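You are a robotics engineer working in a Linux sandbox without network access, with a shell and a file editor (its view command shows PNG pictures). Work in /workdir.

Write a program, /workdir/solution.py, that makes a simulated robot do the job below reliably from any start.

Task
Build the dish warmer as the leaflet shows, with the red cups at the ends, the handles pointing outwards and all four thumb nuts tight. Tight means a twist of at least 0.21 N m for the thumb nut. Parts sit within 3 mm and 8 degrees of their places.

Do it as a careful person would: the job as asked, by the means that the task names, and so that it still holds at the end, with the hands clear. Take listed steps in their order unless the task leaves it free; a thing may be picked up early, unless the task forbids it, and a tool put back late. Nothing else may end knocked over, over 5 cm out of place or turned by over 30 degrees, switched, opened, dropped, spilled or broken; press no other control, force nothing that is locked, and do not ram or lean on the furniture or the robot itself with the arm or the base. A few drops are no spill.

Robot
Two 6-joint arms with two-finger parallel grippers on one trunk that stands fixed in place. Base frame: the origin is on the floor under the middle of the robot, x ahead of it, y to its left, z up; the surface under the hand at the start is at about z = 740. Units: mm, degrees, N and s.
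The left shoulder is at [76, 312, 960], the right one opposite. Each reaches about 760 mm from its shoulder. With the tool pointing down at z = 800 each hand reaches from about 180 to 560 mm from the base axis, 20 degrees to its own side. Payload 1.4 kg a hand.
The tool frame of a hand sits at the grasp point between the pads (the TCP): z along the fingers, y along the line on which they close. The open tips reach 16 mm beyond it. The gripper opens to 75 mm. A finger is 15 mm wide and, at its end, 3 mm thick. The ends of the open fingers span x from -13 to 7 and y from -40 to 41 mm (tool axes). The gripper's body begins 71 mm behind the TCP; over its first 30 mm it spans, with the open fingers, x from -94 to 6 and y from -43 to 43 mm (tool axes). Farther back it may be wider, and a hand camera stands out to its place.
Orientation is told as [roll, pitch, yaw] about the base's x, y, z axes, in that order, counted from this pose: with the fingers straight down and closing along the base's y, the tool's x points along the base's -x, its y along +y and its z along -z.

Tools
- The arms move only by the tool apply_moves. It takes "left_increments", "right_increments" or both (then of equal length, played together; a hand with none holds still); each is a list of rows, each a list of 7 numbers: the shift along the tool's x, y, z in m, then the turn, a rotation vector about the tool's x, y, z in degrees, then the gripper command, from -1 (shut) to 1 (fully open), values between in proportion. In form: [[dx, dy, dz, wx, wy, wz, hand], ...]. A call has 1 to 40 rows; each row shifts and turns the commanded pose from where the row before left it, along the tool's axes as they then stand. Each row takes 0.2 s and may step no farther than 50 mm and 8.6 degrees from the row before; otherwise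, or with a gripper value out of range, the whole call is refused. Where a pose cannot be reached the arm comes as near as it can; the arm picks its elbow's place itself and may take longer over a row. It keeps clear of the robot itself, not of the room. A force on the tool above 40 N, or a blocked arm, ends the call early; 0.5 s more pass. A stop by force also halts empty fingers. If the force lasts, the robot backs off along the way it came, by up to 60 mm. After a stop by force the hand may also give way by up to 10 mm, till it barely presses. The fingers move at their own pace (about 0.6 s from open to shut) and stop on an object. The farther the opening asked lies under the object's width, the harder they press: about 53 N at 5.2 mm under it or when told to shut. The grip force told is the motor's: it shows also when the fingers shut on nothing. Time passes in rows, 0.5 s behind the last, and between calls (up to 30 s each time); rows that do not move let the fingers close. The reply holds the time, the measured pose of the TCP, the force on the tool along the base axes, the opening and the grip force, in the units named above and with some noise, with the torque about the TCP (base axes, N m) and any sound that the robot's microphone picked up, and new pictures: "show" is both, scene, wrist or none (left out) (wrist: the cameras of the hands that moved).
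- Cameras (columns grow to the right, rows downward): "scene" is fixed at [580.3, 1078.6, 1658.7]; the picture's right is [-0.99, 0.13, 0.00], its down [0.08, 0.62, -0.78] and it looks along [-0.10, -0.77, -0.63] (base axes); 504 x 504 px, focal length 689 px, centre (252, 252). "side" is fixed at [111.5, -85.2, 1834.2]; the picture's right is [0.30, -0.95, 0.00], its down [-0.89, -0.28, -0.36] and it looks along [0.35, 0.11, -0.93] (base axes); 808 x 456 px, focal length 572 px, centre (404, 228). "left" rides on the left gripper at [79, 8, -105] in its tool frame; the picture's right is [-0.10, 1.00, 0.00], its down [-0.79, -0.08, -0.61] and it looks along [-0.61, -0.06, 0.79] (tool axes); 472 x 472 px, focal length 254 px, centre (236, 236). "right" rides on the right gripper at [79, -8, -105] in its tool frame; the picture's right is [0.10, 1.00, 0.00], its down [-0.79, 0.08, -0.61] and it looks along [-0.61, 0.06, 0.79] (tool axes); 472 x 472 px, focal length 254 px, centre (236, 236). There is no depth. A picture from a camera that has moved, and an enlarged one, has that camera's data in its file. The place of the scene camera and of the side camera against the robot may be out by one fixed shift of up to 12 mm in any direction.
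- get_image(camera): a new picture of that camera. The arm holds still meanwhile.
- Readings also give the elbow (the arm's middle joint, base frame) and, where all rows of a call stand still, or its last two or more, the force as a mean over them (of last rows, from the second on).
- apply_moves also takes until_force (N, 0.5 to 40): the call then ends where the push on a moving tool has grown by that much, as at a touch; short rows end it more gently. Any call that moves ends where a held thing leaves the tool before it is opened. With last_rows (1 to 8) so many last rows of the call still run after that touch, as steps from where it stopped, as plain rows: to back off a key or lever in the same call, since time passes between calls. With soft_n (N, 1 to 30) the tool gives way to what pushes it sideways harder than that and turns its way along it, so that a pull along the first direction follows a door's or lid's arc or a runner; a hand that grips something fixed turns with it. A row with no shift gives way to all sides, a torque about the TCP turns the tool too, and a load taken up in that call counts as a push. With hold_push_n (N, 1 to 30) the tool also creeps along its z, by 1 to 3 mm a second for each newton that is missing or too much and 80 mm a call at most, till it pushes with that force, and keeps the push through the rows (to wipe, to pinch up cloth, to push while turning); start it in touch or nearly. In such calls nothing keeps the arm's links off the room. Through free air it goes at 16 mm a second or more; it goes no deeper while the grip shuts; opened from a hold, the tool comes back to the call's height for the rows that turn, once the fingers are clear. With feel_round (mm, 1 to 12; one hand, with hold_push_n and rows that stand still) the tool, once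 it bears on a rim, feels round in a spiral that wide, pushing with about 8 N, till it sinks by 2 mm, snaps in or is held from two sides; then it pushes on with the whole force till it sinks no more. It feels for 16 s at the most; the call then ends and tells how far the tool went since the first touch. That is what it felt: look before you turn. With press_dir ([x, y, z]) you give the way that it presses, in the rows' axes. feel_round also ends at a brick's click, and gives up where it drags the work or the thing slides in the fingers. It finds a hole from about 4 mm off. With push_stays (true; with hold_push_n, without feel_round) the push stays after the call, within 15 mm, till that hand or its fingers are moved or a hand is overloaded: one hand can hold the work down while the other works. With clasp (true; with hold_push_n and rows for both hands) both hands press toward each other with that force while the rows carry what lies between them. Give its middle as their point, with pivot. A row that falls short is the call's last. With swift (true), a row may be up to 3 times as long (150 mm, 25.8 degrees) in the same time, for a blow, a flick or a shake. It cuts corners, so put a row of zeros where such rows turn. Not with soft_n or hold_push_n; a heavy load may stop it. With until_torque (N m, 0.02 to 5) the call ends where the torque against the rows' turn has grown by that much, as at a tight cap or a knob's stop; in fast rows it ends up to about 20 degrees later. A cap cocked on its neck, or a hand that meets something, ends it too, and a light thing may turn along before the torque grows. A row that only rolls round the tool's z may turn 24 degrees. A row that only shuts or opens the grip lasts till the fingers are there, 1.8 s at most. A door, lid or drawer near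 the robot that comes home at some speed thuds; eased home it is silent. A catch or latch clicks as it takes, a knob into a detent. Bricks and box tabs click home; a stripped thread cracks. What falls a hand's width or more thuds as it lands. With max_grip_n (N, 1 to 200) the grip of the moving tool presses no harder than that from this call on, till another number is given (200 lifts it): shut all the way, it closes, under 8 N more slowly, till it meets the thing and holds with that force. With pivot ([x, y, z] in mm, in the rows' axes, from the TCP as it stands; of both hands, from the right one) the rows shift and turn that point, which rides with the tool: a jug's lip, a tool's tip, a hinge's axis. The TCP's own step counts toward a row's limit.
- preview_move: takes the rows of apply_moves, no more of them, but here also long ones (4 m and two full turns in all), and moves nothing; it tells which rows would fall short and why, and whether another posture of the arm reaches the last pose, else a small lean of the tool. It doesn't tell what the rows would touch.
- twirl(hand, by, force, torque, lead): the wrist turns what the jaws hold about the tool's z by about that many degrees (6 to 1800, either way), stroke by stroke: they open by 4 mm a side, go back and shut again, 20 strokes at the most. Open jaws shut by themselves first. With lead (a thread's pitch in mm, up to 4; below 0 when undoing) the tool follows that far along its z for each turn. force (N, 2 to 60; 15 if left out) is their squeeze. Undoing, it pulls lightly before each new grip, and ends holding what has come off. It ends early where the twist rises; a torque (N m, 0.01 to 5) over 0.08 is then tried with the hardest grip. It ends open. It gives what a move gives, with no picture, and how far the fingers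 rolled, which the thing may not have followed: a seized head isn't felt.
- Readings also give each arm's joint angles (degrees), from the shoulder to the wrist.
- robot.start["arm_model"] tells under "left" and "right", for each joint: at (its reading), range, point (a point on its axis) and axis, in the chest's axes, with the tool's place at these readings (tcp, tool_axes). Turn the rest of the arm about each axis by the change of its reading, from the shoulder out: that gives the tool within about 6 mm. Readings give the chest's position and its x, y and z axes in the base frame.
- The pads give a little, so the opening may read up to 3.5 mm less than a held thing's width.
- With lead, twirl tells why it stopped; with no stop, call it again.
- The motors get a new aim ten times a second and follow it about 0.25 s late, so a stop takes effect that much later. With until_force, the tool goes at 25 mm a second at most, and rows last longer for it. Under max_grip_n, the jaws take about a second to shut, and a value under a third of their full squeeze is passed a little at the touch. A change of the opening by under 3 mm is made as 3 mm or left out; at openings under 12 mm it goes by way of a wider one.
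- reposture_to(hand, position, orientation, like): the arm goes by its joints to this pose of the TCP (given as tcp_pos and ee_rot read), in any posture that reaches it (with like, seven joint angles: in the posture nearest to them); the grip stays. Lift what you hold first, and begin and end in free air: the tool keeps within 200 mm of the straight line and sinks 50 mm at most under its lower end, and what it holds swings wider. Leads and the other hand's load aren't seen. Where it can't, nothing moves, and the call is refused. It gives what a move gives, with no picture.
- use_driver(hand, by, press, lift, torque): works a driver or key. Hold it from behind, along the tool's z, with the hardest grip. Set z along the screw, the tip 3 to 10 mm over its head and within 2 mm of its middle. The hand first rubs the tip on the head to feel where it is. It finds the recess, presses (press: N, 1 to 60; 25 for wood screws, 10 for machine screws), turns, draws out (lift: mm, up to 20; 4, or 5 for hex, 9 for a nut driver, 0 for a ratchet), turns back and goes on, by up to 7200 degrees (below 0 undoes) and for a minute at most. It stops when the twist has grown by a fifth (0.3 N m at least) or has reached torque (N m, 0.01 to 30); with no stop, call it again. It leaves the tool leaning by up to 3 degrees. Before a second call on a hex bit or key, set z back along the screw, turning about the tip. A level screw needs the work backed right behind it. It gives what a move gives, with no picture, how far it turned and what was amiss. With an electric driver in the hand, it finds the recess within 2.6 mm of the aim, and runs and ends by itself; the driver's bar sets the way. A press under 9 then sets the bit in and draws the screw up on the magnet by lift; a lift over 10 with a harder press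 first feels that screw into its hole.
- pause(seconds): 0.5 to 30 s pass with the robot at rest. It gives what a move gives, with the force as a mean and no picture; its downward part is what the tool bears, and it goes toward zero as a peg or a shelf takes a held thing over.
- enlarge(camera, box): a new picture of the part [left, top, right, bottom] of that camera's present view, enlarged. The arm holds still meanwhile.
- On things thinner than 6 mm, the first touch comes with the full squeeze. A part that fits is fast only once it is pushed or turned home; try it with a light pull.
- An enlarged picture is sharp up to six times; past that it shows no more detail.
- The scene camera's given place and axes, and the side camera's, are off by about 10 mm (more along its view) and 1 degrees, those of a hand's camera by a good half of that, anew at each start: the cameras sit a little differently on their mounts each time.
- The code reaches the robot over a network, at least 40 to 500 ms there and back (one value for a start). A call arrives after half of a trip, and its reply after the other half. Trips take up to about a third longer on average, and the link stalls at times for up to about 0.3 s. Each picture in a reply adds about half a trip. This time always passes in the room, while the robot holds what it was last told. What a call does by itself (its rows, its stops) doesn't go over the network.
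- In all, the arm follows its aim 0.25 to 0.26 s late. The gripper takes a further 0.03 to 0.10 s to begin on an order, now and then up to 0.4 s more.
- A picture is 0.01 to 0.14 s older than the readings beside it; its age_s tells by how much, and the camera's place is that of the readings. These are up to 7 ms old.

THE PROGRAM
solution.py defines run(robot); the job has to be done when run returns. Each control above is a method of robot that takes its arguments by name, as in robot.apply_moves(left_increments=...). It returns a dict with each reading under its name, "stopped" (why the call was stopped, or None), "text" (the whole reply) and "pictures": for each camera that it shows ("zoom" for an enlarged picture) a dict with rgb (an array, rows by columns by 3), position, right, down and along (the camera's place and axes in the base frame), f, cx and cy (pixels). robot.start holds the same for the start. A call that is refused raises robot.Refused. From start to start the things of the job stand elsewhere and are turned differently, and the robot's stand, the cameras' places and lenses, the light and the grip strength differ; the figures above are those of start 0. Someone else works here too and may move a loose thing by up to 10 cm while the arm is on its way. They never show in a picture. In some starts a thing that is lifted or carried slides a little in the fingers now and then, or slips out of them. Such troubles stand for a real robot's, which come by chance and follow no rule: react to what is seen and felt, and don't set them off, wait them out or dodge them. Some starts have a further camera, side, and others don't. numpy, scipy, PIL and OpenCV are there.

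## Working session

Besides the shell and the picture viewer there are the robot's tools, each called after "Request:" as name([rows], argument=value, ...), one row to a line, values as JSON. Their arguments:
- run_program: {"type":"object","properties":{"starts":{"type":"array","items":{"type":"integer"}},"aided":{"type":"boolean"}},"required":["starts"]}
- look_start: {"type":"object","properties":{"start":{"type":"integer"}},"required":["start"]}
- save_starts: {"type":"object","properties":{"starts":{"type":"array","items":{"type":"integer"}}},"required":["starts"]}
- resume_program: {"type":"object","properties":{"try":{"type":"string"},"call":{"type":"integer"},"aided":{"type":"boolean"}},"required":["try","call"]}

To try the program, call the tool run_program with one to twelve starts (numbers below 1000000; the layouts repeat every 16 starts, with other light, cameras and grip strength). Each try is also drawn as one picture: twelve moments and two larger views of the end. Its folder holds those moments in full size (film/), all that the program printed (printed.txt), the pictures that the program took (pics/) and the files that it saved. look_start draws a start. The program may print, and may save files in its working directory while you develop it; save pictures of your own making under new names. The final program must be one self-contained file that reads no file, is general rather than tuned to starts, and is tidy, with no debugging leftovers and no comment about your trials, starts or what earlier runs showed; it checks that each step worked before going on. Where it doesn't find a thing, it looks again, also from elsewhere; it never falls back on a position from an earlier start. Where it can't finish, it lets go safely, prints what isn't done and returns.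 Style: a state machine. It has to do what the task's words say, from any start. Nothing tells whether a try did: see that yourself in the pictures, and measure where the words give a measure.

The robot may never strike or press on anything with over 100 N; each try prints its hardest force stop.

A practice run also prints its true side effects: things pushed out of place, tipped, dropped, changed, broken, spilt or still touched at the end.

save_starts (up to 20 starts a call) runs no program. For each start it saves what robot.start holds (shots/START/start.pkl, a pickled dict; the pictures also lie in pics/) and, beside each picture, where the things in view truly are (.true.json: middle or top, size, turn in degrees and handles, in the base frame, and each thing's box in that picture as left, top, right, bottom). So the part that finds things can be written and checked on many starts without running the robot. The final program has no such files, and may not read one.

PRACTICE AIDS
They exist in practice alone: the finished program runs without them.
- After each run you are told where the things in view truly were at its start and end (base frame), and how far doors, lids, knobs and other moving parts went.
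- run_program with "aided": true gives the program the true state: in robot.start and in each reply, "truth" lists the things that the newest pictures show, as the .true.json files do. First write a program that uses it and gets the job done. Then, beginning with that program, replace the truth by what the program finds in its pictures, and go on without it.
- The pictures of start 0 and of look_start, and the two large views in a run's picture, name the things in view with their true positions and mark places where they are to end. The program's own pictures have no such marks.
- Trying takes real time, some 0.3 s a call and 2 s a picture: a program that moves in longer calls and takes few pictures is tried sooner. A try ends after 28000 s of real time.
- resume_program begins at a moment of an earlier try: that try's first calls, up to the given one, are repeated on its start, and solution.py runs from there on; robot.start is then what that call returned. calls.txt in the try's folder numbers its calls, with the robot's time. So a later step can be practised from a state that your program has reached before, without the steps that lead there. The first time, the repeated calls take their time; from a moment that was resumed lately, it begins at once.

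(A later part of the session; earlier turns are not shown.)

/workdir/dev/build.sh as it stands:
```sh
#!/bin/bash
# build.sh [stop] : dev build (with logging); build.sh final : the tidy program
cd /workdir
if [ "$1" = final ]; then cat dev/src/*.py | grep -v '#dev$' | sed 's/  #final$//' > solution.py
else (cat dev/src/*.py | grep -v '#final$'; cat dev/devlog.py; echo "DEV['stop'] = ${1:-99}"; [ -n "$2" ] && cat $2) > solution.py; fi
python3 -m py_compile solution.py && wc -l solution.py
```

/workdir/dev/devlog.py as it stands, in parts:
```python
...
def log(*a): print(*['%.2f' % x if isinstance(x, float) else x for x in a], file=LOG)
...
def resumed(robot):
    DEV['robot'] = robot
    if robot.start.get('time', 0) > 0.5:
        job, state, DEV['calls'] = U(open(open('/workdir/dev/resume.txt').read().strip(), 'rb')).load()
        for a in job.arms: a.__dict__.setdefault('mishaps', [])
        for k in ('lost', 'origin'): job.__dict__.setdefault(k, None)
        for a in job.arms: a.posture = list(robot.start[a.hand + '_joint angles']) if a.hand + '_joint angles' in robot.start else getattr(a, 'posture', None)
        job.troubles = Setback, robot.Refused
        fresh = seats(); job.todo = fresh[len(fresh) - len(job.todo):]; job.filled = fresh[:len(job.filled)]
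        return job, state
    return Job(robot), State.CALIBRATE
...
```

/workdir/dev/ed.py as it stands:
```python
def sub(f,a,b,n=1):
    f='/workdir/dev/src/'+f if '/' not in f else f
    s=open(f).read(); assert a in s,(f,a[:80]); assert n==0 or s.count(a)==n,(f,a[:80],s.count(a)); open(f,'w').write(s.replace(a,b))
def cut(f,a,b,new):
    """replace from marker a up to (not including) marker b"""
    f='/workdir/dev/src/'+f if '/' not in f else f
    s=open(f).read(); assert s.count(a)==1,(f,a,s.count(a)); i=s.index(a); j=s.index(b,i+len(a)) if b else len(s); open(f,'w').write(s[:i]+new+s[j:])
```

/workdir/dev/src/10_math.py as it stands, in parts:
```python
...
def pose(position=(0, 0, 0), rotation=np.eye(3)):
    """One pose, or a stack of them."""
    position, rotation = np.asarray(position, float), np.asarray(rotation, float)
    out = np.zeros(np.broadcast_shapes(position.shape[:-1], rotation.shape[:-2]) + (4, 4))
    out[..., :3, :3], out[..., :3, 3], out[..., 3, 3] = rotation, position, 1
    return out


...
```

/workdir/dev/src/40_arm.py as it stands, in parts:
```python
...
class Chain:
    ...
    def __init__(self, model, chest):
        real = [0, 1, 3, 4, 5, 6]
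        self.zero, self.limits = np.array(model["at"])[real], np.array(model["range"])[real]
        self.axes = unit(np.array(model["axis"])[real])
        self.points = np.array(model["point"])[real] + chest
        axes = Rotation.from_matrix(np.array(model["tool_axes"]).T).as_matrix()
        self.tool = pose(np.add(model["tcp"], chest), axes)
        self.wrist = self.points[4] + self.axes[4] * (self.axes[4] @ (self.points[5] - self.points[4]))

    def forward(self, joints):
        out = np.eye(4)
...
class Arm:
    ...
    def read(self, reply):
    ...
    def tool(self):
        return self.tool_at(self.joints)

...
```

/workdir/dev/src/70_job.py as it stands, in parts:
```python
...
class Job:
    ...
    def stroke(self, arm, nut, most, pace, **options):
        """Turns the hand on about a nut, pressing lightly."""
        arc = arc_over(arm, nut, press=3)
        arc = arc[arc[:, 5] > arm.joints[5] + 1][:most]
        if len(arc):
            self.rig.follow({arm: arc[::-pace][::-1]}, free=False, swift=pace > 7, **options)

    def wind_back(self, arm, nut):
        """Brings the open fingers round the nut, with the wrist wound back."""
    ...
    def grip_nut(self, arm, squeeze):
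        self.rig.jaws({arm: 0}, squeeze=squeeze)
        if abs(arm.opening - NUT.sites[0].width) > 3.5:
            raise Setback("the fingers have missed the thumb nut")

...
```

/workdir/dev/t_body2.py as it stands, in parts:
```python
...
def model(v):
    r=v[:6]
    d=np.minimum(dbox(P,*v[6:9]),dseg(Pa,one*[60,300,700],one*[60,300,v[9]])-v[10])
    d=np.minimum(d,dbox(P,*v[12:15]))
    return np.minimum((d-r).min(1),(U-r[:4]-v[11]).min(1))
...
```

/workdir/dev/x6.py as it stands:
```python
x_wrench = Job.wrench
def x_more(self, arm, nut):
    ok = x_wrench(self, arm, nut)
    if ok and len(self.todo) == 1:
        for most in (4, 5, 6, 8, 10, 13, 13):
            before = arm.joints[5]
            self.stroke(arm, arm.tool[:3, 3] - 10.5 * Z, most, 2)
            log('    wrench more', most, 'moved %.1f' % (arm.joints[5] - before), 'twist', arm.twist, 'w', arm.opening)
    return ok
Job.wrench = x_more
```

```bash
cd /workdir && grep -E "SETBACK|^==|checked|plan |nut height|stroked|wrench|!!" runs/032_start19/log.txt | cut -c1-200 | head -150
```

```text
== FIT call 431 t 0 cpu 0.65
== CHECK call 449 t 820.10 cpu 1.75
  checked grid True [-0.23  0.51 -1.3  -0.23 -1.25 -0.11]
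== CHOOSE call 450 t 820.10 cpu 1.93
== CHOOSE call 450 t 820.10 cpu 1.93
  plan handle right 0.10 direct [ 564. -264.  753.] lean 15/15 put [ 339. -192.  845.]
== PICK call 450 t 820.10 cpu 2.17
== FIT call 459 t 836.80 cpu 2.38
== CHECK call 469 t 852.60 cpu 2.80
  checked handle True [ 0.89  0.56 -0.93  7.77 -0.93  0.03]
== CHOOSE call 470 t 852.60 cpu 3.02
== CHOOSE call 470 t 852.60 cpu 3.02
  plan handle right 0.41 relay [ 565. -170.  753.] lean 15/15 put [ 345. -363.  762.]
== PICK call 470 t 852.60 cpu 3.51
== SET_DOWN call 477 t 864.50 cpu 3.70
== CHOOSE call 483 t 875.50 cpu 3.83
  plan handle right 0.23 direct [ 313. -330.  745.] lean 23/22 put [340. 184. 845.]
== PICK call 483 t 875.50 cpu 3.97
== FIT call 490 t 886.30 cpu 4.14
== CHECK call 500 t 904.00 cpu 4.56
  checked handle True [-0.78 -0.1  -0.06 -7.61  0.86 -0.05]
== CHOOSE call 501 t 904.00 cpu 4.77
== CHOOSE call 501 t 904.00 cpu 4.78
  plan thumb nut right 0.30 relay [ 476. -396.  751.] lean 12/38 put [478. 128. 760.]
== PICK call 501 t 904.00 cpu 5.33
== SET_DOWN call 508 t 921.70 cpu 5.56
== CHOOSE call 514 t 934.80 cpu 5.70
  plan thumb nut left 0.04 direct [477. 133. 747.] lean 0/0 put [388. 142. 857.]
== PICK call 514 t 934.80 cpu 6.22
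== FIT call 522 t 952.00 cpu 6.56
== CHECK call 532 t 973.50 cpu 7.21
  checked thumb nut True [ 0.3  -0.07  6.72  0.66  0.32  0.  ]
== CHOOSE call 533 t 973.50 cpu 7.61
== TIGHTEN call 533 t 973.50 cpu 7.61
    nut height 6.12 in tool [ 0.58 -2.03 13.13]
    stroked 114.14 -0.12 26.80
    nut height 5.98 in tool [ 1.32 -1.58 14.55]
    !! apply_moves stopped in row 14 (left hand): the held thing left the tool; the commanded pose is now the measured one | left joints allow a turn about the tool's z of: [130.0, -110.0] stopped in 
    stroked 13.49 0.08 0.00
    nut height 6.11 in tool [ 2.5  -0.19 14.72]
    stroked 113.18 -0.08 27.00
    nut height 6.52 in tool [ 1.15  0.89 14.22]
    stroked 112.03 -0.29 26.90
    nut height 6.42 in tool [ 0.75  0.86 14.03]
    stroked 112.20 -0.29 26.90
    nut height 6.36 in tool [ 0.36  1.43 13.9 ]
    stroked 111.76 -0.28 26.90
    nut height 6.25 in tool [ 1.69  1.73 14.62]
    !! apply_moves stopped in row 18 (left hand): the held thing left the tool; the commanded pose is now the measured one | left joints allow a turn about the tool's z of: [180.0, -60.0] stopped in r
    stroked 54.17 0.00 0.00
    nut height 6.38 in tool [ 0.2  -1.03 13.17]
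    stroked 113.28 -0.27 27.00
    nut height 6.33 in tool [ 0.24  0.61 12.05]
    stroked 113.41 -0.21 26.90
    nut height 6.11 in tool [-0.84 -0.04 13.87]
    stroked 113.25 -0.24 26.80
    nut height 6.14 in tool [-1.04  0.71 13.07]
    stroked 113.29 -0.24 26.90
    nut height 6.50 in tool [-0.75  0.04 13.48]
    !! apply_moves stopped in row 14 (left hand): the held thing left the tool; the commanded pose is now the measured one | left joints allow a turn about the tool's z of: [140.0, -100.0] stopped in 
    stroked 17.61 0.07 2.20
    nut height 6.37 in tool [-1.15 -1.63 12.37]
    stroked 112.13 -0.25 26.90
    nut height 6.19 in tool [-1.18 -2.3  13.13]
    stroked 112.52 -0.20 26.80
    nut height 6.37 in tool [-1.27 -2.13 12.63]
    stroked 112.26 -0.25 26.80
    nut height 6.44 in tool [-1.27 -0.35 12.69]
    stroked 111.99 -0.23 26.80
SETBACK the thumb nut does not get tight
== RECOVER call 643 t 1242.00 cpu 11.19
== CHOOSE call 648 t 1249.10 cpu 11.21
== TIGHTEN call 648 t 1249.10 cpu 11.21
    nut height 5.95 in tool [-1.76 -0.65 14.31]
    stroked 113.62 -0.27 26.90
    nut height 6.08 in tool [-1.46 -1.27 13.93]
    !! apply_moves stopped in row 15 (left hand): the held thing left the tool; the commanded pose is now the measured one | left joints allow a turn about the tool's z of: [130.0, -110.0] stopped in 
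    stroked 10.68 0.03 12.20
    nut height 6.43 in tool [ 1.03 -0.36 13.91]
    stroked 111.21 -0.30 26.80
    nut height 6.25 in tool [ 2.22  0.14 14.73]
    stroked 112.32 -0.05 27.20
    nut height 6.46 in tool [ 2.63  0.25 13.42]
    stroked 111.19 -0.22 27.10
    nut height 6.32 in tool [ 1.94 -1.   14.3 ]
    stroked 111.99 -0.08 26.50
    nut height 6.48 in tool [ 1.62  1.48 13.29]
    stroked 111.44 -0.19 26.60
    nut height 6.44 in tool [ 1.75  1.54 13.95]
    stroked 111.93 -0.08 27.20
    nut height 6.44 in tool [ 0.76  0.63 13.67]
    stroked 111.22 -0.18 27.10
    nut height 6.22 in tool [ 1.11  1.95 14.58]
    stroked 112.03 -0.04 26.60
    nut height 6.37 in tool [ 1.69  0.94 13.33]
    stroked 111.76 -0.11 26.80
    nut height 6.04 in tool [ 1.64  2.13 13.83]
    stroked 112.00 -0.07 27.10
    nut height 6.36 in tool [ 0.62  1.64 13.61]
    stroked 111.08 -0.25 26.60
    nut height 6.43 in tool [-0.39 -0.02 14.03]
    stroked 112.06 -0.04 26.60
    nut height 6.57 in tool [-1.12 -0.1  14.19]
    stroked 112.09 -0.06 27.10
    nut height 6.56 in tool [ 1.4  -0.94 13.51]
    stroked 111.95 -0.06 27.20
SETBACK the thumb nut does not get tight
== RECOVER call 778 t 1541.80 cpu 15.35
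== CHOOSE call 783 t 1548.70 cpu 15.37
== TIGHTEN call 783 t 1548.70 cpu 15.37
    nut height 6.72 in tool [-1.33 -0.5  14.22]
    stroked 114.67 -0.05 27.20
    nut height 5.69 in tool [ 0.4  -0.18 12.87]
    stroked 114.28 -0.04 27.20
    nut height 6.45 in tool [ 2.11 -1.85 12.91]
    stroked 114.16 -0.07 27.10
    nut height 6.43 in tool [ 1.64 -1.43 13.13]
    stroked 114.28 -0.07 27.00
    nut height 6.26 in tool [ 1.42 -0.95 13.21]
    stroked 114.02 -0.07 27.00
    nut height 6.57 in tool [ 1.96 -0.58 13.01]
    stroked 114.18 -0.06 26.50
    nut height 6.37 in tool [ 1.6  -1.24 13.79]
    stroked 114.06 -0.08 26.60
    nut height 6.16 in tool [ 1.74 -0.26 12.91]
    stroked 114.09 -0.11 27.10
    nut height 6.40 in tool [ 1.44  0.1  13.68]
    stroked 113.99 -0.09 27.20
    nut height 6.87 in tool [ 1.49  0.38 11.11]
    stroked 113.40 -0.22 26.50
    nut height 6.23 in tool [ 0.98  1.35 13.58]
    stroked 113.32 -0.18 26.80
    nut height 6.20 in tool [ 0.67  1.05 11.2 ]
    stroked 113.48 -0.21 26.80
    nut height 6.13 in tool [ 1.33  1.68 12.84]
    stroked 113.33 -0.25 26.40
    nut height 6.16 in tool [ 0.77  0.96 11.83]
    stroked 113.30 -0.23 26.40
    nut height 6.17 in tool [ 0.24  1.86 11.63]
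    stroked 113.63 -0.13 26.80
    nut height 5.88 in tool [ 0.17  1.79 11.22]
    stroked 114.12 -0.07 26.90
SETBACK the thumb nut does not get tight
== RECOVER call 883 t 1820.10 cpu 19.18
== CHOOSE call 888 t 1827.40 cpu 19.20
== TIGHTEN call 888 t 1827.40 cpu 19.20
    nut height 6.06 in tool [-1.21 -1.23 14.1 ]
    stroked 114.45 -0.05 26.80
    nut height 6.13 in tool [ 1.7  -1.23 14.23]
    stroked 114.15 -0.10 26.60
```

```bash
cd /workdir && grep -E "plan |height|stroke|twist" runs/030_start15/log.txt | head -40 | cut -c1-200; cat dev/x5.py; python3 - <<'E'
import pickle
s=pickle.load(open('shots/0/start.pkl','rb'))
for h in ('left','right'):
    m=s['arm_model'][h]; print(h, m['axis'][6], m['at'][6], m['range'][6], m['tool_axes'])
E
grep -n "TIGHTEN" runs/032_start19/log.txt | head -2; sed -n '/== FIT call 522/,/stroked 13.49/p' runs/032_start19/log.txt | cut -c1-220
```

```text
    !! twirl the arm has no room for the strokes | fingers rolled: 91.0 strokes: 4 stopped: the arm has no room for the strokes
  >> ['time: 226.4', 'fingers rolled: 91.0', 'strokes: 4', 'stopped: the arm has no room for the strokes']
def x_choose(self):
    if not DEV.get('began') and self.todo[0].kind is not NUT:
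        self.todo = [Seat(NUT, seats()[k].frame, 13.6, 6) for k in (-1, -3)]
    return x_old(self)
x_old = Job.choose; Job.choose = x_choose
MODE = 'twirl'
def x_tighten(self):
    arm = self.plan.arm; R = self.rig
    self.todo = [Seat(NUT, seats()[-1].frame, 13.6, 6)]
    def say(tag):
        L = R.last
        log('  >>', tag, 't', L['time'], 'tcp', place(inv(self.bases[arm].frame @ self.todo[0].frame), arm.tool[:3, 3]), 'J6 %.1f lead %.1f' % (arm.joints[5], arm.command[5] - arm.joints[5]), 'F', L[arm.hand + '_contact_force'], 'T', L[arm.hand + '_wrist_torque'], 'w', arm.opening, L[arm.hand + '_grip_force'])
    def turn(way, sink=0, most=250, **o):
        axis = self.bases[arm].frame @ self.todo[0].frame
        start = self.aim(arm, (self.offset(arm)[2] - sink) * Z) if arm.load else arm.tool
        angles = np.arange(0, most, 7.5)
        path = arm.joints_for(axis @ spin(-way * angles) @ inv(axis) @ start)
        ok = arm.room(path) > 0; ok[:3] = True
        path = path[np.logical_and.accumulate(ok)]
        log('  >> turn', way * 7.5 * (len(path) - 1))
        R.follow({arm: path}, False, **o)
    say('on'); turn(1, 5); say('rolled'); self.measure(arm)
    R.glide({arm: [shifted(arm.tool, 6 * Z)]}, 3, False); say('pulled'); self.measure(arm)
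    nut = arm.load; arm.load = None
    R.glide({arm: [shifted(arm.tool, -1 * Z)]}, 3, False); say('eased')
    def see():
        view = R.look(arm, arm.tool[None, :3, 3], 38); nut.track(view, NOTHING, spread(1, 2, 1, 0.1), SLID)
        self.bases[arm].track(view, nut.solids, CREEP * 4, spread(3, .5, .2, 1.5))
        log('  >> nut', place(inv(self.bases[arm].frame @ self.todo[0].frame), nut.frame[:3, 3]), 'in tool', place(inv(arm.tool), nut.frame[:3, 3]), 'base', self.bases[arm].frame[:2, 3])
    if MODE == 'twirl':
        R.jaws({arm: 38}); turn(-1, 0, 100); see(); say('back')
        for by in (720, 1800, 1800):
            reply = R.call("twirl", hand=arm.hand, by=by, force=15, torque=0.3, lead=1.5)
            say('twirled'); see(); log('  >>', [l for l in reply['text'].split('\n') if not l.startswith(('left_', 'right_', 'chest'))])
            if reply['stopped']: break
    else:
        for k in range(10):
            R.jaws({arm: 38}); turn(-1); say('back'); see()
            arm.jaws = 0; R.play({arm: arm.command[None]}, 1, max_grip_n=20); say('shut')
            try: turn(1, until_torque=0.2)
            except Setback as e: log('  >>', e); say('stopped'); break
            say('stroke %d' % k)
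        for k in range(2):
            R.jaws({arm: 38}); turn(-1, 0, 100); see()
            arm.jaws = 0; R.play({arm: arm.command[None]}, 1, max_grip_n=200)
            for j in range(3): turn(1, 0, 8); say('twist')
    arm.command, arm.jaws = arm.joints, arm.opening
    self.free(arm)
    return State.DONE
Job.tighten = x_tighten
left [0.0142, 0.0045, 0.9999] -36.77 [-118.0, 118.0] [[-0.9998, -0.0154, 0.0143], [-0.0154, 0.9999, -0.0043], [-0.0142, -0.0045, -0.9999]]
right [-0.0134, -0.0088, -0.9999] -27.9 [-118.0, 118.0] [[-0.9998, 0.0128, 0.0133], [0.0127, 0.9999, -0.009], [-0.0134, -0.0088, -0.9999]]
203:== TIGHTEN call 533 t 973.50 cpu 7.61
302:== TIGHTEN call 648 t 1249.10 cpu 11.21
== FIT call 522 t 952.00 cpu 6.56
    left 27 free miss [-1.54 -0.82 -3.2   0.24  0.75 -0.  ] lead [ 0.09  0.35 -0.85  0.39  0.2  -0.94] F [-5.5, 3.7, -2.4] w 26.60
    track thumb nut sup 0.89 seen 0.80 [ 0.01 -0.1  -0.24  0.52 -0.35 -0.01] #50
    in hand [-1.62 -0.07 13.73] [ 0.    0.01 -1.  ]
    track base sup 0.61 seen 0.21 [-0.92  0.06 -0.78  0.3  -0.06 -0.07] #51
    offset [ 1.61 -2.04 34.58] tilt 1.49
    lowest 6
    left 2 free miss [ 1.48 -0.02  1.33 -0.09 -0.18 -0.12] lead [-0.12 -1.41  0.96 -0.87  0.85 -0.56] F [5.4, -3.4, 0.4] w 26.60
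    track thumb nut sup 0.77 seen 0.80 [-0.04  0.02 -0.04  0.1  -0.14 -0.01] #52
    in hand [-1.62 -0.11 13.75] [ 0.    0.01 -1.  ]
    track base sup 0.87 seen 0.12 [ 1.93  1.19 -0.72  0.2  -0.42  0.07] #53
    offset [ 0.76  0.67 21.91] tilt 0.02
    left 9 touch miss [-1.24 -0.76  1.06 -0.02  0.01 -0.1 ] lead [-0.2   1.29  0.62 -0.93  0.02 -0.1 ] F [1.2, -1.1, 5.3] w 26.60
    track thumb nut sup 0.75 seen 0.80 [ 0.04 -0.02 -0.05  0.46  0.13  0.01] #54
    in hand [-1.62 -0.07 13.77] [-0.    0.02 -1.  ]
    track base sup 0.85 seen 0.11 [ 0.09  0.35 -0.38  0.26  0.06  0.07] #55
    offset [ 0.8  -1.18  5.45] tilt 0.09
    left 10 touch miss [ 4.62 -7.35  3.57 -1.38 -0.72 -1.8 ] lead [-0.63  1.15 -0.02  0.89 -0.    2.18] F [-4.8, 2.4, 0.1] w 24.20
    left 4 free miss [ 1.29 -1.42 -0.01  0.04  0.14 -0.1 ] lead [-0.08 -2.15 -0.28  0.29  0.04  0.02] F [0.0, -0.2, -4.7] w 34.30
== CHECK call 532 t 973.50 cpu 7.21
    track base sup 0.68 seen 0.06 [-1.51 -0.59  2.11 -0.2   0.13  0.19] #56
    track thumb nut sup 0.76 seen 1.00 [ 0.29 -0.14 -1.39  0.65  0.31  0.  ] #57
  checked thumb nut True [ 0.3  -0.07  6.72  0.66  0.32  0.  ]
== CHOOSE call 533 t 973.50 cpu 7.61
== TIGHTEN call 533 t 973.50 cpu 7.61
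    left 12 free miss [-0.63  1.67 -1.1   0.21  0.03  0.14] lead [ 0.33  1.07  0.32 -0.6   0.71 -0.85] F [-0.7, -0.1, 3.3] w 46.30
    track thumb nut sup 0.76 seen 1.00 [-0.34 -1.17 -1.01 -0.28 -0.27  0.  ] #58
    left 4 free miss [-0.19 -1.69  0.2   0.1   0.21  0.34] lead [-0.02  0.67  1.28 -1.23 -0.84  0.21] F [0.3, -0.3, 3.3] w 46.30
    left 1 free miss [ 1.14 -1.75 -0.04 -0.23 -0.02  0.03] lead [-0.3  -1.67  1.08 -0.76 -0.68 -0.89] F [5.1, -3.9, -0.7] w 46.30
    track thumb nut sup 0.73 seen 1.00 [ 0.7   0.22  0.56 -0.01 -0.23  0.  ] #59
    nut height 6.12 in tool [ 0.58 -2.03 13.13]
    left 21 touch miss [-0.52  2.86  0.49  0.96 -0.2  -0.74] lead [ 0.23 -1.23  0.73 -1.11 -0.1   1.53] F [5.6, -1.2, 0.5] w 26.80
    stroked 114.14 -0.12 26.80
    left 13 free miss [-1.22 -2.43  0.91 -0.34  0.16  0.13] lead [-0.51 -1.33  0.88 -0.97 -0.5  -1.2 ] F [4.1, -2.8, -1.1] w 45.80
    track thumb nut sup 0.74 seen 1.00 [ 0.3   1.38  0.1   0.17  0.04 -0.04] #60
    left 1 touch miss [-0.52 -2.42  1.25  0.05 -0.08 -0.37] lead [-0.65 -0.17  0.96 -1.02  0.79 -0.84] F [0.3, -1.2, 1.4] w 45.80
    left 1 touch miss [-0.51 -2.92  1.55  0.05 -0.08 -0.27] lead [-0.72 -0.2   1.09 -1.11 -0.08 -1.01] F [1.5, -2.7, 1.8] w 45.80
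    nut height 5.98 in tool [ 1.32 -1.58 14.55]
    !! apply_moves stopped in row 14 (left hand): the held thing left the tool; the commanded pose is now the measured one | left joints allow a turn about the tool's z of: [130.0, -110.0] stopped in row 14 (left hand): 
    stroked 13.49 0.08 0.00
```

```bash
cd /workdir && python3 - <<'E'
exec(open('dev/ed.py').read())
sub('40_arm.py','''        self.tool = pose(np.add(model["tcp"], chest), axes)
''','''        self.tool = pose(np.add(model["tcp"], chest), axes)
        if self.axes[5] @ axes[:, 2] < 0:    # in both arms, the roll counts the way that a nut tightens
            self.axes[5], self.zero[5], self.limits[5] = -self.axes[5], -self.zero[5], -self.limits[5, ::-1]
''')
sub('/workdir/dev/devlog.py','''        job.troubles =''','''        for a in job.arms:
            c = a.chain
            if c.axes[5] @ c.tool[:3, 2] < 0:
                c.axes[5] *= -1; c.zero[5] *= -1
                for n in ('joints', 'command', 'errors'): v = getattr(a, n).copy(); v[5] *= -1; setattr(a, n, v)
        job.troubles =''')
E
dev/build.sh 99 dev/x6.py; echo /workdir/runs/032_start19/state0514.pkl > dev/resume.txt; sed -n 512,516p runs/032_start19/calls.txt; sed -n '/def inverse/,/return wrap/p' dev/src/40_arm.py | grep -n roll
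```

```text
2356 solution.py
512 931.6 s apply_moves
513 932.7 s apply_moves
514 934.8 s apply_moves
515 940.3 s apply_moves
516 943.6 s apply_moves
13:        yaw, pitch, _, _, swivel, roll = self.axes
20:        side = np.cross(swivel, roll) @ pitch
21:        q5 = np.degrees(np.arcsin(np.clip(rotation @ roll @ pitch, -1, 1))
22:                        - np.arcsin(roll @ pitch)) * np.sign(side)
23:        total = about(pitch, turned(swivel, q5) @ roll, rotation @ roll)
25:        q6 = about(roll, swivel, rest @ swivel)
```

Request:
resume_program(try="032_start19", call=514)

```text
start 19: the program ran to its end; ended at 3202 s after 1090 calls; force stops 0; side effects: none; picture: runs/033_start19/film.png
truly, at the start (base frame, mm): warmer base middle [462.0, 48.0, 792.0], turned -106.0 degrees; top grid middle [656.0, 67.0, 746.0], turned -88.0 degrees; candle cup middle [364.0, 343.0, 750.0], turned 104.0 degrees; tea light middle [527.0, 522.0, 756.0], turned -84.0 degrees; candle cup middle [464.0, 490.0, 758.0], turned -90.0 degrees; tea light middle [536.0, 420.0, 756.0], turned -90.0 degrees; candle cup middle [436.0, 285.0, 758.0], turned -88.0 degrees; tea light middle [536.0, 350.0, 756.0], turned -90.0 degrees; candle cup middle [464.0, 350.0, 758.0], turned -90.0 degrees; tea light middle [644.0, 370.0, 748.0], turned 81.0 degrees; china pillar middle [632.0, 532.0, 767.0], turned 92.0 degrees; china pillar middle [602.0, 455.0, 775.0], turned 103.0 degrees; china pillar middle [642.0, 280.0, 767.0], turned 85.0 degrees; china pillar middle [596.0, 374.0, 775.0], turned 115.0 degrees; wooden handle middle [558.0, -186.0, 756.0], turned -90.0 degrees; wooden handle middle [558.0, -279.0, 756.0], turned -90.0 degrees
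truly, at the end (base frame, mm): warmer base middle [338.0, -2.0, 792.0], turned -91.0 degrees; top grid middle [338.0, -1.0, 815.0], turned -91.0 degrees; candle cup middle [351.0, 89.0, 764.0], turned -26.0 degrees; tea light middle [349.0, -32.0, 774.0], turned 46.0 degrees; candle cup middle [350.0, -32.0, 764.0], turned -161.0 degrees; tea light middle [349.0, 29.0, 774.0], turned -149.0 degrees; candle cup middle [350.0, 29.0, 764.0], turned -120.0 degrees; tea light middle [351.0, 89.0, 774.0], turned -111.0 degrees; candle cup middle [349.0, -91.0, 764.0], turned 46.0 degrees; tea light middle [349.0, -92.0, 774.0], turned 99.0 degrees; china pillar middle [291.0, -146.0, 781.0], turned -5.0 degrees; china pillar middle [296.0, 144.0, 781.0], turned -46.0 degrees; china pillar middle [381.0, -147.0, 781.0], turned 41.0 degrees; china pillar middle [385.0, 143.0, 781.0], turned 15.0 degrees; wooden handle middle [340.0, 163.0, 829.0], turned 89.0 degrees; wooden handle middle [335.0, -168.0, 827.0], turned -91.0 degrees
Not done: thumb nut, thumb nut, thumb nut, thumb nut
```

```bash
cd /workdir && grep -E "SETBACK|^==|checked|plan |nut height|stroked|wrench|!!" runs/033_start19/log.txt | cut -c1-170 | head -120
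```

```text
== CHOOSE call 514 t 0 cpu 0.45
  plan thumb nut left 0.04 direct [477. 133. 747.] lean 0/0 put [388. 142. 857.]
== PICK call 514 t 0 cpu 0.94
== FIT call 522 t 951.90 cpu 1.26
== CHECK call 532 t 969.00 cpu 1.91
  checked thumb nut True [-0.17 -0.    9.    0.39  0.75 -0.  ]
== CHOOSE call 534 t 969.00 cpu 2.10
== TIGHTEN call 534 t 969.00 cpu 2.10
    nut height 6.17 in tool [-0.86  1.01 15.17]
    stroked 113.86 0.09 26.60
    nut height 5.07 in tool [-0.13  0.62 15.08]
    stroked 113.96 0.08 26.60
    nut height 4.62 in tool [ 0.52  1.48 15.23]
    stroked 113.34 0.10 26.60
    nut height 3.91 in tool [-0.5   0.29 15.44]
    stroked 113.79 0.09 26.60
    nut height 3.13 in tool [ 0.68  0.38 14.29]
    stroked 113.60 0.09 26.60
    nut height 2.24 in tool [ 0.17 -2.14 14.58]
    stroked 113.59 0.09 26.60
    nut height 1.76 in tool [ 1.16  0.57 14.69]
    stroked 113.33 0.10 26.60
    nut height 1.05 in tool [ 0.45 -1.47 13.98]
    stroked 113.50 0.08 26.60
    nut height 0.24 in tool [-1.23 -1.3  15.26]
    stroked 113.54 0.16 27.10
    nut height -0.22 in tool [-1.16 -1.13 15.76]
    stroked 112.70 0.19 27.10
    nut height -0.73 in tool [-1.88 -0.12 16.39]
    stroked 112.88 0.21 27.10
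    nut height -1.12 in tool [-0.34  0.1  15.98]
    stroked 112.43 0.21 27.10
    nut height -0.70 in tool [-0.64 -1.17 15.69]
    stroked 112.10 0.17 27.10
    nut height -0.86 in tool [-2.43 -1.72 14.88]
    !! apply_moves stopped in row 12 (left hand): the held thing left the tool; the commanded pose is now the measured one | left joints allow a turn about the tool's z o
    stroked -7.87 0.02 0.00
    nut height -0.72 in tool [-0.24  0.97 12.83]
    stroked 113.21 0.20 27.10
    nut height -0.83 in tool [ 0.49  1.69 13.51]
    stroked 112.81 0.20 27.10
SETBACK the thumb nut does not get tight
== RECOVER call 669 t 1268.70 cpu 6.10
== CHOOSE call 674 t 1275.50 cpu 6.11
== TIGHTEN call 674 t 1275.50 cpu 6.11
    nut height -0.86 in tool [-1.17 -1.36 14.15]
    !! apply_moves stopped in row 12 (left hand): the held thing left the tool; the commanded pose is now the measured one | left joints allow a turn about the tool's z o
    stroked -7.60 -0.04 0.00
    nut height -1.16 in tool [-0.03  1.04 14.62]
    !! apply_moves stopped in row 23 (left hand): the held thing left the tool; the commanded pose is now the measured one | left joints allow a turn about the tool's z o
    stroked 113.03 0.00 0.00
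    nut height -1.04 in tool [ 0.79 -1.71 14.16]
    stroked 112.88 0.20 27.10
    nut height -0.78 in tool [ 0.41 -1.31 14.22]
    !! apply_moves stopped in row 20 (left hand): the held thing left the tool; the commanded pose is now the measured one | left joints allow a turn about the tool's z o
    stroked 80.76 0.03 0.80
    nut height -0.61 in tool [-1.25  0.05 14.67]
    stroked 112.66 0.26 27.10
    nut height -0.47 in tool [-0.56 -1.3  13.23]
    stroked 113.00 0.25 27.00
    nut height -0.79 in tool [-0.86  1.01 15.65]
    stroked 112.57 0.27 26.90
    nut height -0.82 in tool [-0.74 -0.99 13.89]
    stroked 112.41 0.28 27.00
    nut height -0.80 in tool [-1.01 -1.33 14.85]
    !! apply_moves stopped in row 19 (left hand): the held thing left the tool; the commanded pose is now the measured one | left joints allow a turn about the tool's z o
    stroked 76.50 -0.01 0.00
    nut height -0.62 in tool [ 0.73  0.84 14.  ]
    !! apply_moves stopped in row 12 (left hand): the held thing left the tool; the commanded pose is now the measured one | left joints allow a turn about the tool's z o
    stroked -2.95 0.01 0.00
    nut height -0.35 in tool [-1.27  1.05 14.51]
    stroked 112.99 0.26 27.00
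    nut height -0.69 in tool [-0.2   0.01 14.13]
    !! apply_moves stopped in row 20 (left hand): the held thing left the tool; the commanded pose is now the measured one | left joints allow a turn about the tool's z o
    stroked 80.77 0.03 0.00
    nut height -0.90 in tool [-0.74 -2.15 14.23]
    stroked 112.59 0.27 26.90
    nut height -0.42 in tool [-0.38 -2.18 12.87]
    !! apply_moves stopped in row 5 (left hand): the torque grew by the amount asked; the commanded pose is now the measured one | left joints allow a turn about the tool
    stroked -87.19 -0.07 26.80
    nut height -0.78 in tool [-0.95  0.46 14.01]
    stroked -117.20 0.00 26.90
    nut height -0.77 in tool [-0.85  1.8  15.47]
    !! apply_moves stopped in row 13 (left hand): the held thing left the tool; the commanded pose is now the measured one | left joints allow a turn about the tool's z o
    stroked 4.14 0.06 12.40
SETBACK the thumb nut does not get tight
== RECOVER call 797 t 1528.50 cpu 8.45
== CHOOSE call 802 t 1535.30 cpu 8.47
== TIGHTEN call 802 t 1535.30 cpu 8.47
    nut height -0.97 in tool [-1.84  1.02 14.1 ]
    !! apply_moves stopped in row 14 (left hand): the held thing left the tool; the commanded pose is now the measured one | left joints allow a turn about the tool's z o
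    stroked 19.42 0.04 0.00
    nut height -0.97 in tool [ 1.34 -1.26 12.9 ]
    stroked 113.06 0.25 26.90
    nut height -0.98 in tool [ 0.59 -1.59 13.4 ]
    stroked 112.42 0.26 26.90
    nut height -0.81 in tool [ 0.66 -1.51 15.03]
    stroked 112.78 0.30 26.90
    nut height -0.33 in tool [ 1.43  0.33 14.97]
    stroked 112.26 0.20 26.90
    nut height -0.60 in tool [-0.28 -1.07 15.03]
    stroked 112.30 0.27 26.90
    nut height -0.78 in tool [ 1.33 -1.34 14.81]
    stroked 112.41 0.30 26.90
    nut height -0.79 in tool [ 0.81  0.08 15.52]
    !! apply_moves stopped in row 5 (left hand): the torque grew by the amount asked; the commanded pose is now the measured one | left joints allow a turn about the tool
    stroked -87.61 -0.12 26.60
    nut height -1.07 in tool [ 0.66 -0.71 14.08]
    !! apply_moves stopped in row 13 (left hand): the held thing left the tool; the commanded pose is now the measured one | left joints allow a turn about the tool's z o
    stroked 0.99 -0.05 3.80
    nut height -0.75 in tool [-0.86  2.45 12.17]
    stroked 112.23 0.28 26.80
    nut height -0.75 in tool [-0.85  2.07 13.45]
    stroked 112.60 0.26 26.80
    nut height -0.68 in tool [-0.15  1.45 13.1 ]
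    !! apply_moves stopped in row 18 (left hand): the held thing left the tool; the commanded pose is now the measured one | left joints allow a turn about the tool's z o
    stroked 54.83 -0.09 8.80
    nut height -0.72 in tool [ 1.08  1.02 14.28]
    stroked 111.08 0.31 26.60
    nut height -0.78 in tool [ 0.23  1.05 14.17]
```

```bash
cd /workdir && cat > dev/x7.py <<'E'
def x_wrench(self, arm, nut):
    for sq in (20, 35, 200):
        self.grip_nut(arm, sq)
        log('  >> squeeze', sq, self.rig.last[arm.hand + '_grip_force'], 'twist', arm.twist)
        for most in [3] * 6 + [6] * 3 + [12] * 2:
            before = arm.joints[5]
            try: self.stroke(arm, nut.frame[:3, 3], most, 3)
            except Setback as e: log('  >>', e); break
            log('  >> wrench', most, 'moved %.1f' % (arm.joints[5] - before), 'lead %.2f' % (arm.command[5] - arm.joints[5]), 'twist', arm.twist, 'w', arm.opening, self.rig.last[arm.hand + '_wrist_torque'], self.rig.last[arm.hand + '_contact_force'])
        self.wind_back(arm, nut)
        log('  >> nut', nut.frame[:3, 3])
    self.todo = self.todo[:1]
    return True
Job.wrench = x_wrench
E
dev/build.sh 99 dev/x7.py; echo /workdir/runs/033_start19/state0674.pkl > dev/resume.txt; grep -h "sound\|heard\|crack" runs/033_start19/text.txt | head
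```

```text
2360 solution.py
```

Request:
resume_program(try="033_start19", call=674)

```text
start 19: the program ran to its end; ended at 1373 s after 59 calls; force stops 0; side effects: none; picture: runs/034_start19/film.png
truly, at the start (base frame, mm): warmer base middle [462.0, 48.0, 792.0], turned -106.0 degrees; top grid middle [656.0, 67.0, 746.0], turned -88.0 degrees; candle cup middle [364.0, 343.0, 750.0], turned 104.0 degrees; tea light middle [527.0, 522.0, 756.0], turned -84.0 degrees; candle cup middle [464.0, 490.0, 758.0], turned -90.0 degrees; tea light middle [536.0, 420.0, 756.0], turned -90.0 degrees; candle cup middle [436.0, 285.0, 758.0], turned -88.0 degrees; tea light middle [536.0, 350.0, 756.0], turned -90.0 degrees; candle cup middle [464.0, 350.0, 758.0], turned -90.0 degrees; tea light middle [644.0, 370.0, 748.0], turned 81.0 degrees; china pillar middle [632.0, 532.0, 767.0], turned 92.0 degrees; china pillar middle [602.0, 455.0, 775.0], turned 103.0 degrees; china pillar middle [642.0, 280.0, 767.0], turned 85.0 degrees; china pillar middle [596.0, 374.0, 775.0], turned 115.0 degrees; wooden handle middle [558.0, -186.0, 756.0], turned -90.0 degrees; wooden handle middle [558.0, -279.0, 756.0], turned -90.0 degrees
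truly, at the end (base frame, mm): warmer base middle [338.0, -2.0, 792.0], turned -91.0 degrees; top grid middle [337.0, -1.0, 815.0], turned -90.0 degrees; candle cup middle [351.0, 89.0, 764.0], turned -25.0 degrees; tea light middle [349.0, -32.0, 774.0], turned 46.0 degrees; candle cup middle [350.0, -32.0, 764.0], turned -161.0 degrees; tea light middle [349.0, 29.0, 774.0], turned -149.0 degrees; candle cup middle [349.0, 28.0, 764.0], turned -120.0 degrees; tea light middle [351.0, 89.0, 774.0], turned -111.0 degrees; candle cup middle [349.0, -91.0, 764.0], turned 46.0 degrees; tea light middle [349.0, -92.0, 774.0], turned 99.0 degrees; china pillar middle [291.0, -147.0, 781.0], turned -5.0 degrees; china pillar middle [295.0, 143.0, 781.0], turned -45.0 degrees; china pillar middle [382.0, -147.0, 781.0], turned 41.0 degrees; china pillar middle [384.0, 143.0, 781.0], turned 15.0 degrees; wooden handle middle [339.0, 163.0, 829.0], turned 89.0 degrees; wooden handle middle [336.0, -168.0, 827.0], turned -91.0 degrees
The dish warmer is built, and its four nuts are tight.
```

```bash
cd /workdir && grep -E "SETBACK|^==|>>|nut height|!!" runs/034_start19/log.txt | cut -c1-170 | head -120; tail -5 runs/034_start19/text.txt | cut -c1-300
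```

```text
== TIGHTEN call 674 t 0 cpu 0.50
    nut height -0.85 in tool [-1.77  0.25 13.74]
  >> squeeze 20 16.10 twist 0.02
  >> wrench 3 moved 3.0 lead 1.64 twist 0.22 w 27.20 [-0.07, 0.02, 0.22] [-6.4, 1.9, 1.6]
  >> wrench 3 moved 3.4 lead 1.35 twist 0.16 w 27.10 [0.04, -0.01, 0.16] [-5.4, 1.5, 1.0]
  >> wrench 3 moved 3.4 lead 1.10 twist 0.13 w 26.90 [-0.08, -0.07, 0.13] [-6.9, 1.8, 0.2]
  >> wrench 3 moved 3.2 lead 0.93 twist 0.09 w 26.60 [0.05, -0.12, 0.09] [-7.5, 2.8, 1.5]
  >> wrench 3 moved 2.5 lead 1.53 twist 0.22 w 26.60 [0.05, 0.1, 0.22] [-6.4, 1.5, 1.5]
  >> wrench 3 moved 2.8 lead 1.80 twist 0.26 w 26.60 [0.0, 0.11, 0.26] [-7.0, 2.5, 0.4]
  >> wrench 6 moved 4.8 lead 2.03 twist 0.28 w 26.80 [-0.02, 0.01, 0.28] [-6.9, 2.0, 0.1]
  >> wrench 6 moved 5.1 lead 1.88 twist 0.25 w 27.00 [0.05, 0.15, 0.25] [-6.1, 2.1, 0.5]
  >> wrench 6 moved 5.2 lead 1.63 twist 0.16 w 27.10 [0.02, 0.1, 0.16] [-5.7, 2.5, 0.9]
  >> wrench 12 moved 11.8 lead 1.48 twist 0.16 w 26.60 [-0.07, -0.04, 0.16] [-7.7, 3.1, 0.6]
  >> wrench 12 moved 10.8 lead 2.09 twist 0.25 w 26.90 [0.09, 0.02, 0.25] [-5.8, 2.4, 0.7]
  >> nut [386.87 140.96 836.97]
  >> squeeze 35 35.30 twist -0.11
  >> wrench 3 moved 3.1 lead 1.78 twist 0.28 w 26.90 [0.15, 0.07, 0.28] [-6.8, 1.8, 2.0]
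  >> wrench 3 moved 2.8 lead 2.08 twist 0.26 w 26.90 [0.15, 0.13, 0.26] [-6.0, 2.8, 2.3]
  >> wrench 3 moved 2.6 lead 1.51 twist 0.20 w 26.80 [0.1, 0.14, 0.2] [-5.8, 3.1, 1.9]
  >> wrench 3 moved 3.5 lead 1.15 twist 0.17 w 26.60 [0.11, 0.16, 0.17] [-6.4, 1.5, 2.0]
  >> wrench 3 moved 3.0 lead 1.21 twist 0.13 w 26.40 [-0.05, -0.16, 0.13] [-7.0, 2.4, 1.2]
  >> wrench 3 moved 2.4 lead 1.88 twist 0.26 w 26.30 [-0.01, -0.07, 0.26] [-8.1, 3.7, 1.8]
  >> wrench 6 moved 4.3 lead 2.65 twist 0.38 w 26.30 [0.02, -0.1, 0.38] [-8.2, 1.1, 1.0]
  >> wrench 6 moved 4.7 lead 2.97 twist 0.43 w 26.60 [0.17, 0.05, 0.43] [-6.0, 2.1, 0.6]
  >> wrench 6 moved 4.1 lead 2.86 twist 0.34 w 26.80 [-0.03, -0.01, 0.34] [-7.1, 1.6, 1.1]
  >> wrench 12 moved 10.7 lead 1.88 twist 0.23 w 26.80 [0.07, 0.07, 0.23] [-6.0, 2.9, 0.2]
  >> wrench 12 moved 10.2 lead 2.24 twist 0.34 w 26.30 [-0.05, -0.01, 0.34] [-7.5, 3.0, 1.5]
  >> nut [386.91 140.73 837.45]
  >> squeeze 200 60.40 twist -0.09
  >> wrench 3 moved 0.8 lead 3.14 twist 0.56 w 26.60 [0.2, -0.15, 0.56] [-9.2, 1.3, 2.7]
  >> wrench 3 moved 0.7 lead 3.53 twist 0.53 w 26.60 [0.07, 0.18, 0.53] [-6.4, 2.9, 1.8]
  >> wrench 3 moved 1.0 lead 3.57 twist 0.53 w 26.60 [0.24, 0.03, 0.53] [-8.2, 1.4, 3.3]
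  >> wrench 3 moved 1.2 lead 3.38 twist 0.55 w 26.60 [-0.18, -0.06, 0.55] [-8.8, 3.1, 2.0]
  >> wrench 3 moved 1.0 lead 3.42 twist 0.50 w 26.60 [0.15, -0.08, 0.5] [-8.3, 2.4, 1.0]
  >> wrench 3 moved 0.7 lead 3.72 twist 0.56 w 26.60 [0.01, 0.19, 0.56] [-5.9, 0.5, 3.1]
  >> wrench 6 moved 4.8 lead 3.07 twist 0.46 w 26.60 [0.13, -0.13, 0.46] [-6.4, 2.2, 1.2]
  >> wrench 6 moved 4.9 lead 2.30 twist 0.32 w 26.60 [-0.03, -0.02, 0.32] [-7.1, 1.8, 2.4]
  >> wrench 6 moved 5.8 lead 1.60 twist 0.22 w 26.30 [0.06, 0.05, 0.22] [-6.1, 3.0, 1.5]
  >> wrench 12 moved 9.0 lead 4.50 twist 0.69 w 26.20 [0.19, -0.01, 0.69] [-7.4, 1.3, 1.9]
  >> wrench 12 moved 8.5 lead 4.74 twist 0.71 w 26.50 [0.15, 0.02, 0.71] [-6.0, 2.1, 1.6]
  >> nut [387.12 140.51 837.36]
== CHOOSE call 732 t 1369.60 cpu 1.42
728 apply_moves ["left joints allow a turn about the tool's z of: [240.0, 0.0]"]
730 apply_moves ["left joints allow a turn about the tool's z of: [240.0, 0.0]"]
731 apply_moves ["left joints allow a turn about the tool's z of: [240.0, 0.0]"]
732 apply_moves ["left joints allow a turn about the tool's z of: [240.0, 0.0]"]
733 apply_moves ["left joints allow a turn about the tool's z of: [100.0, -150.0]"]
```

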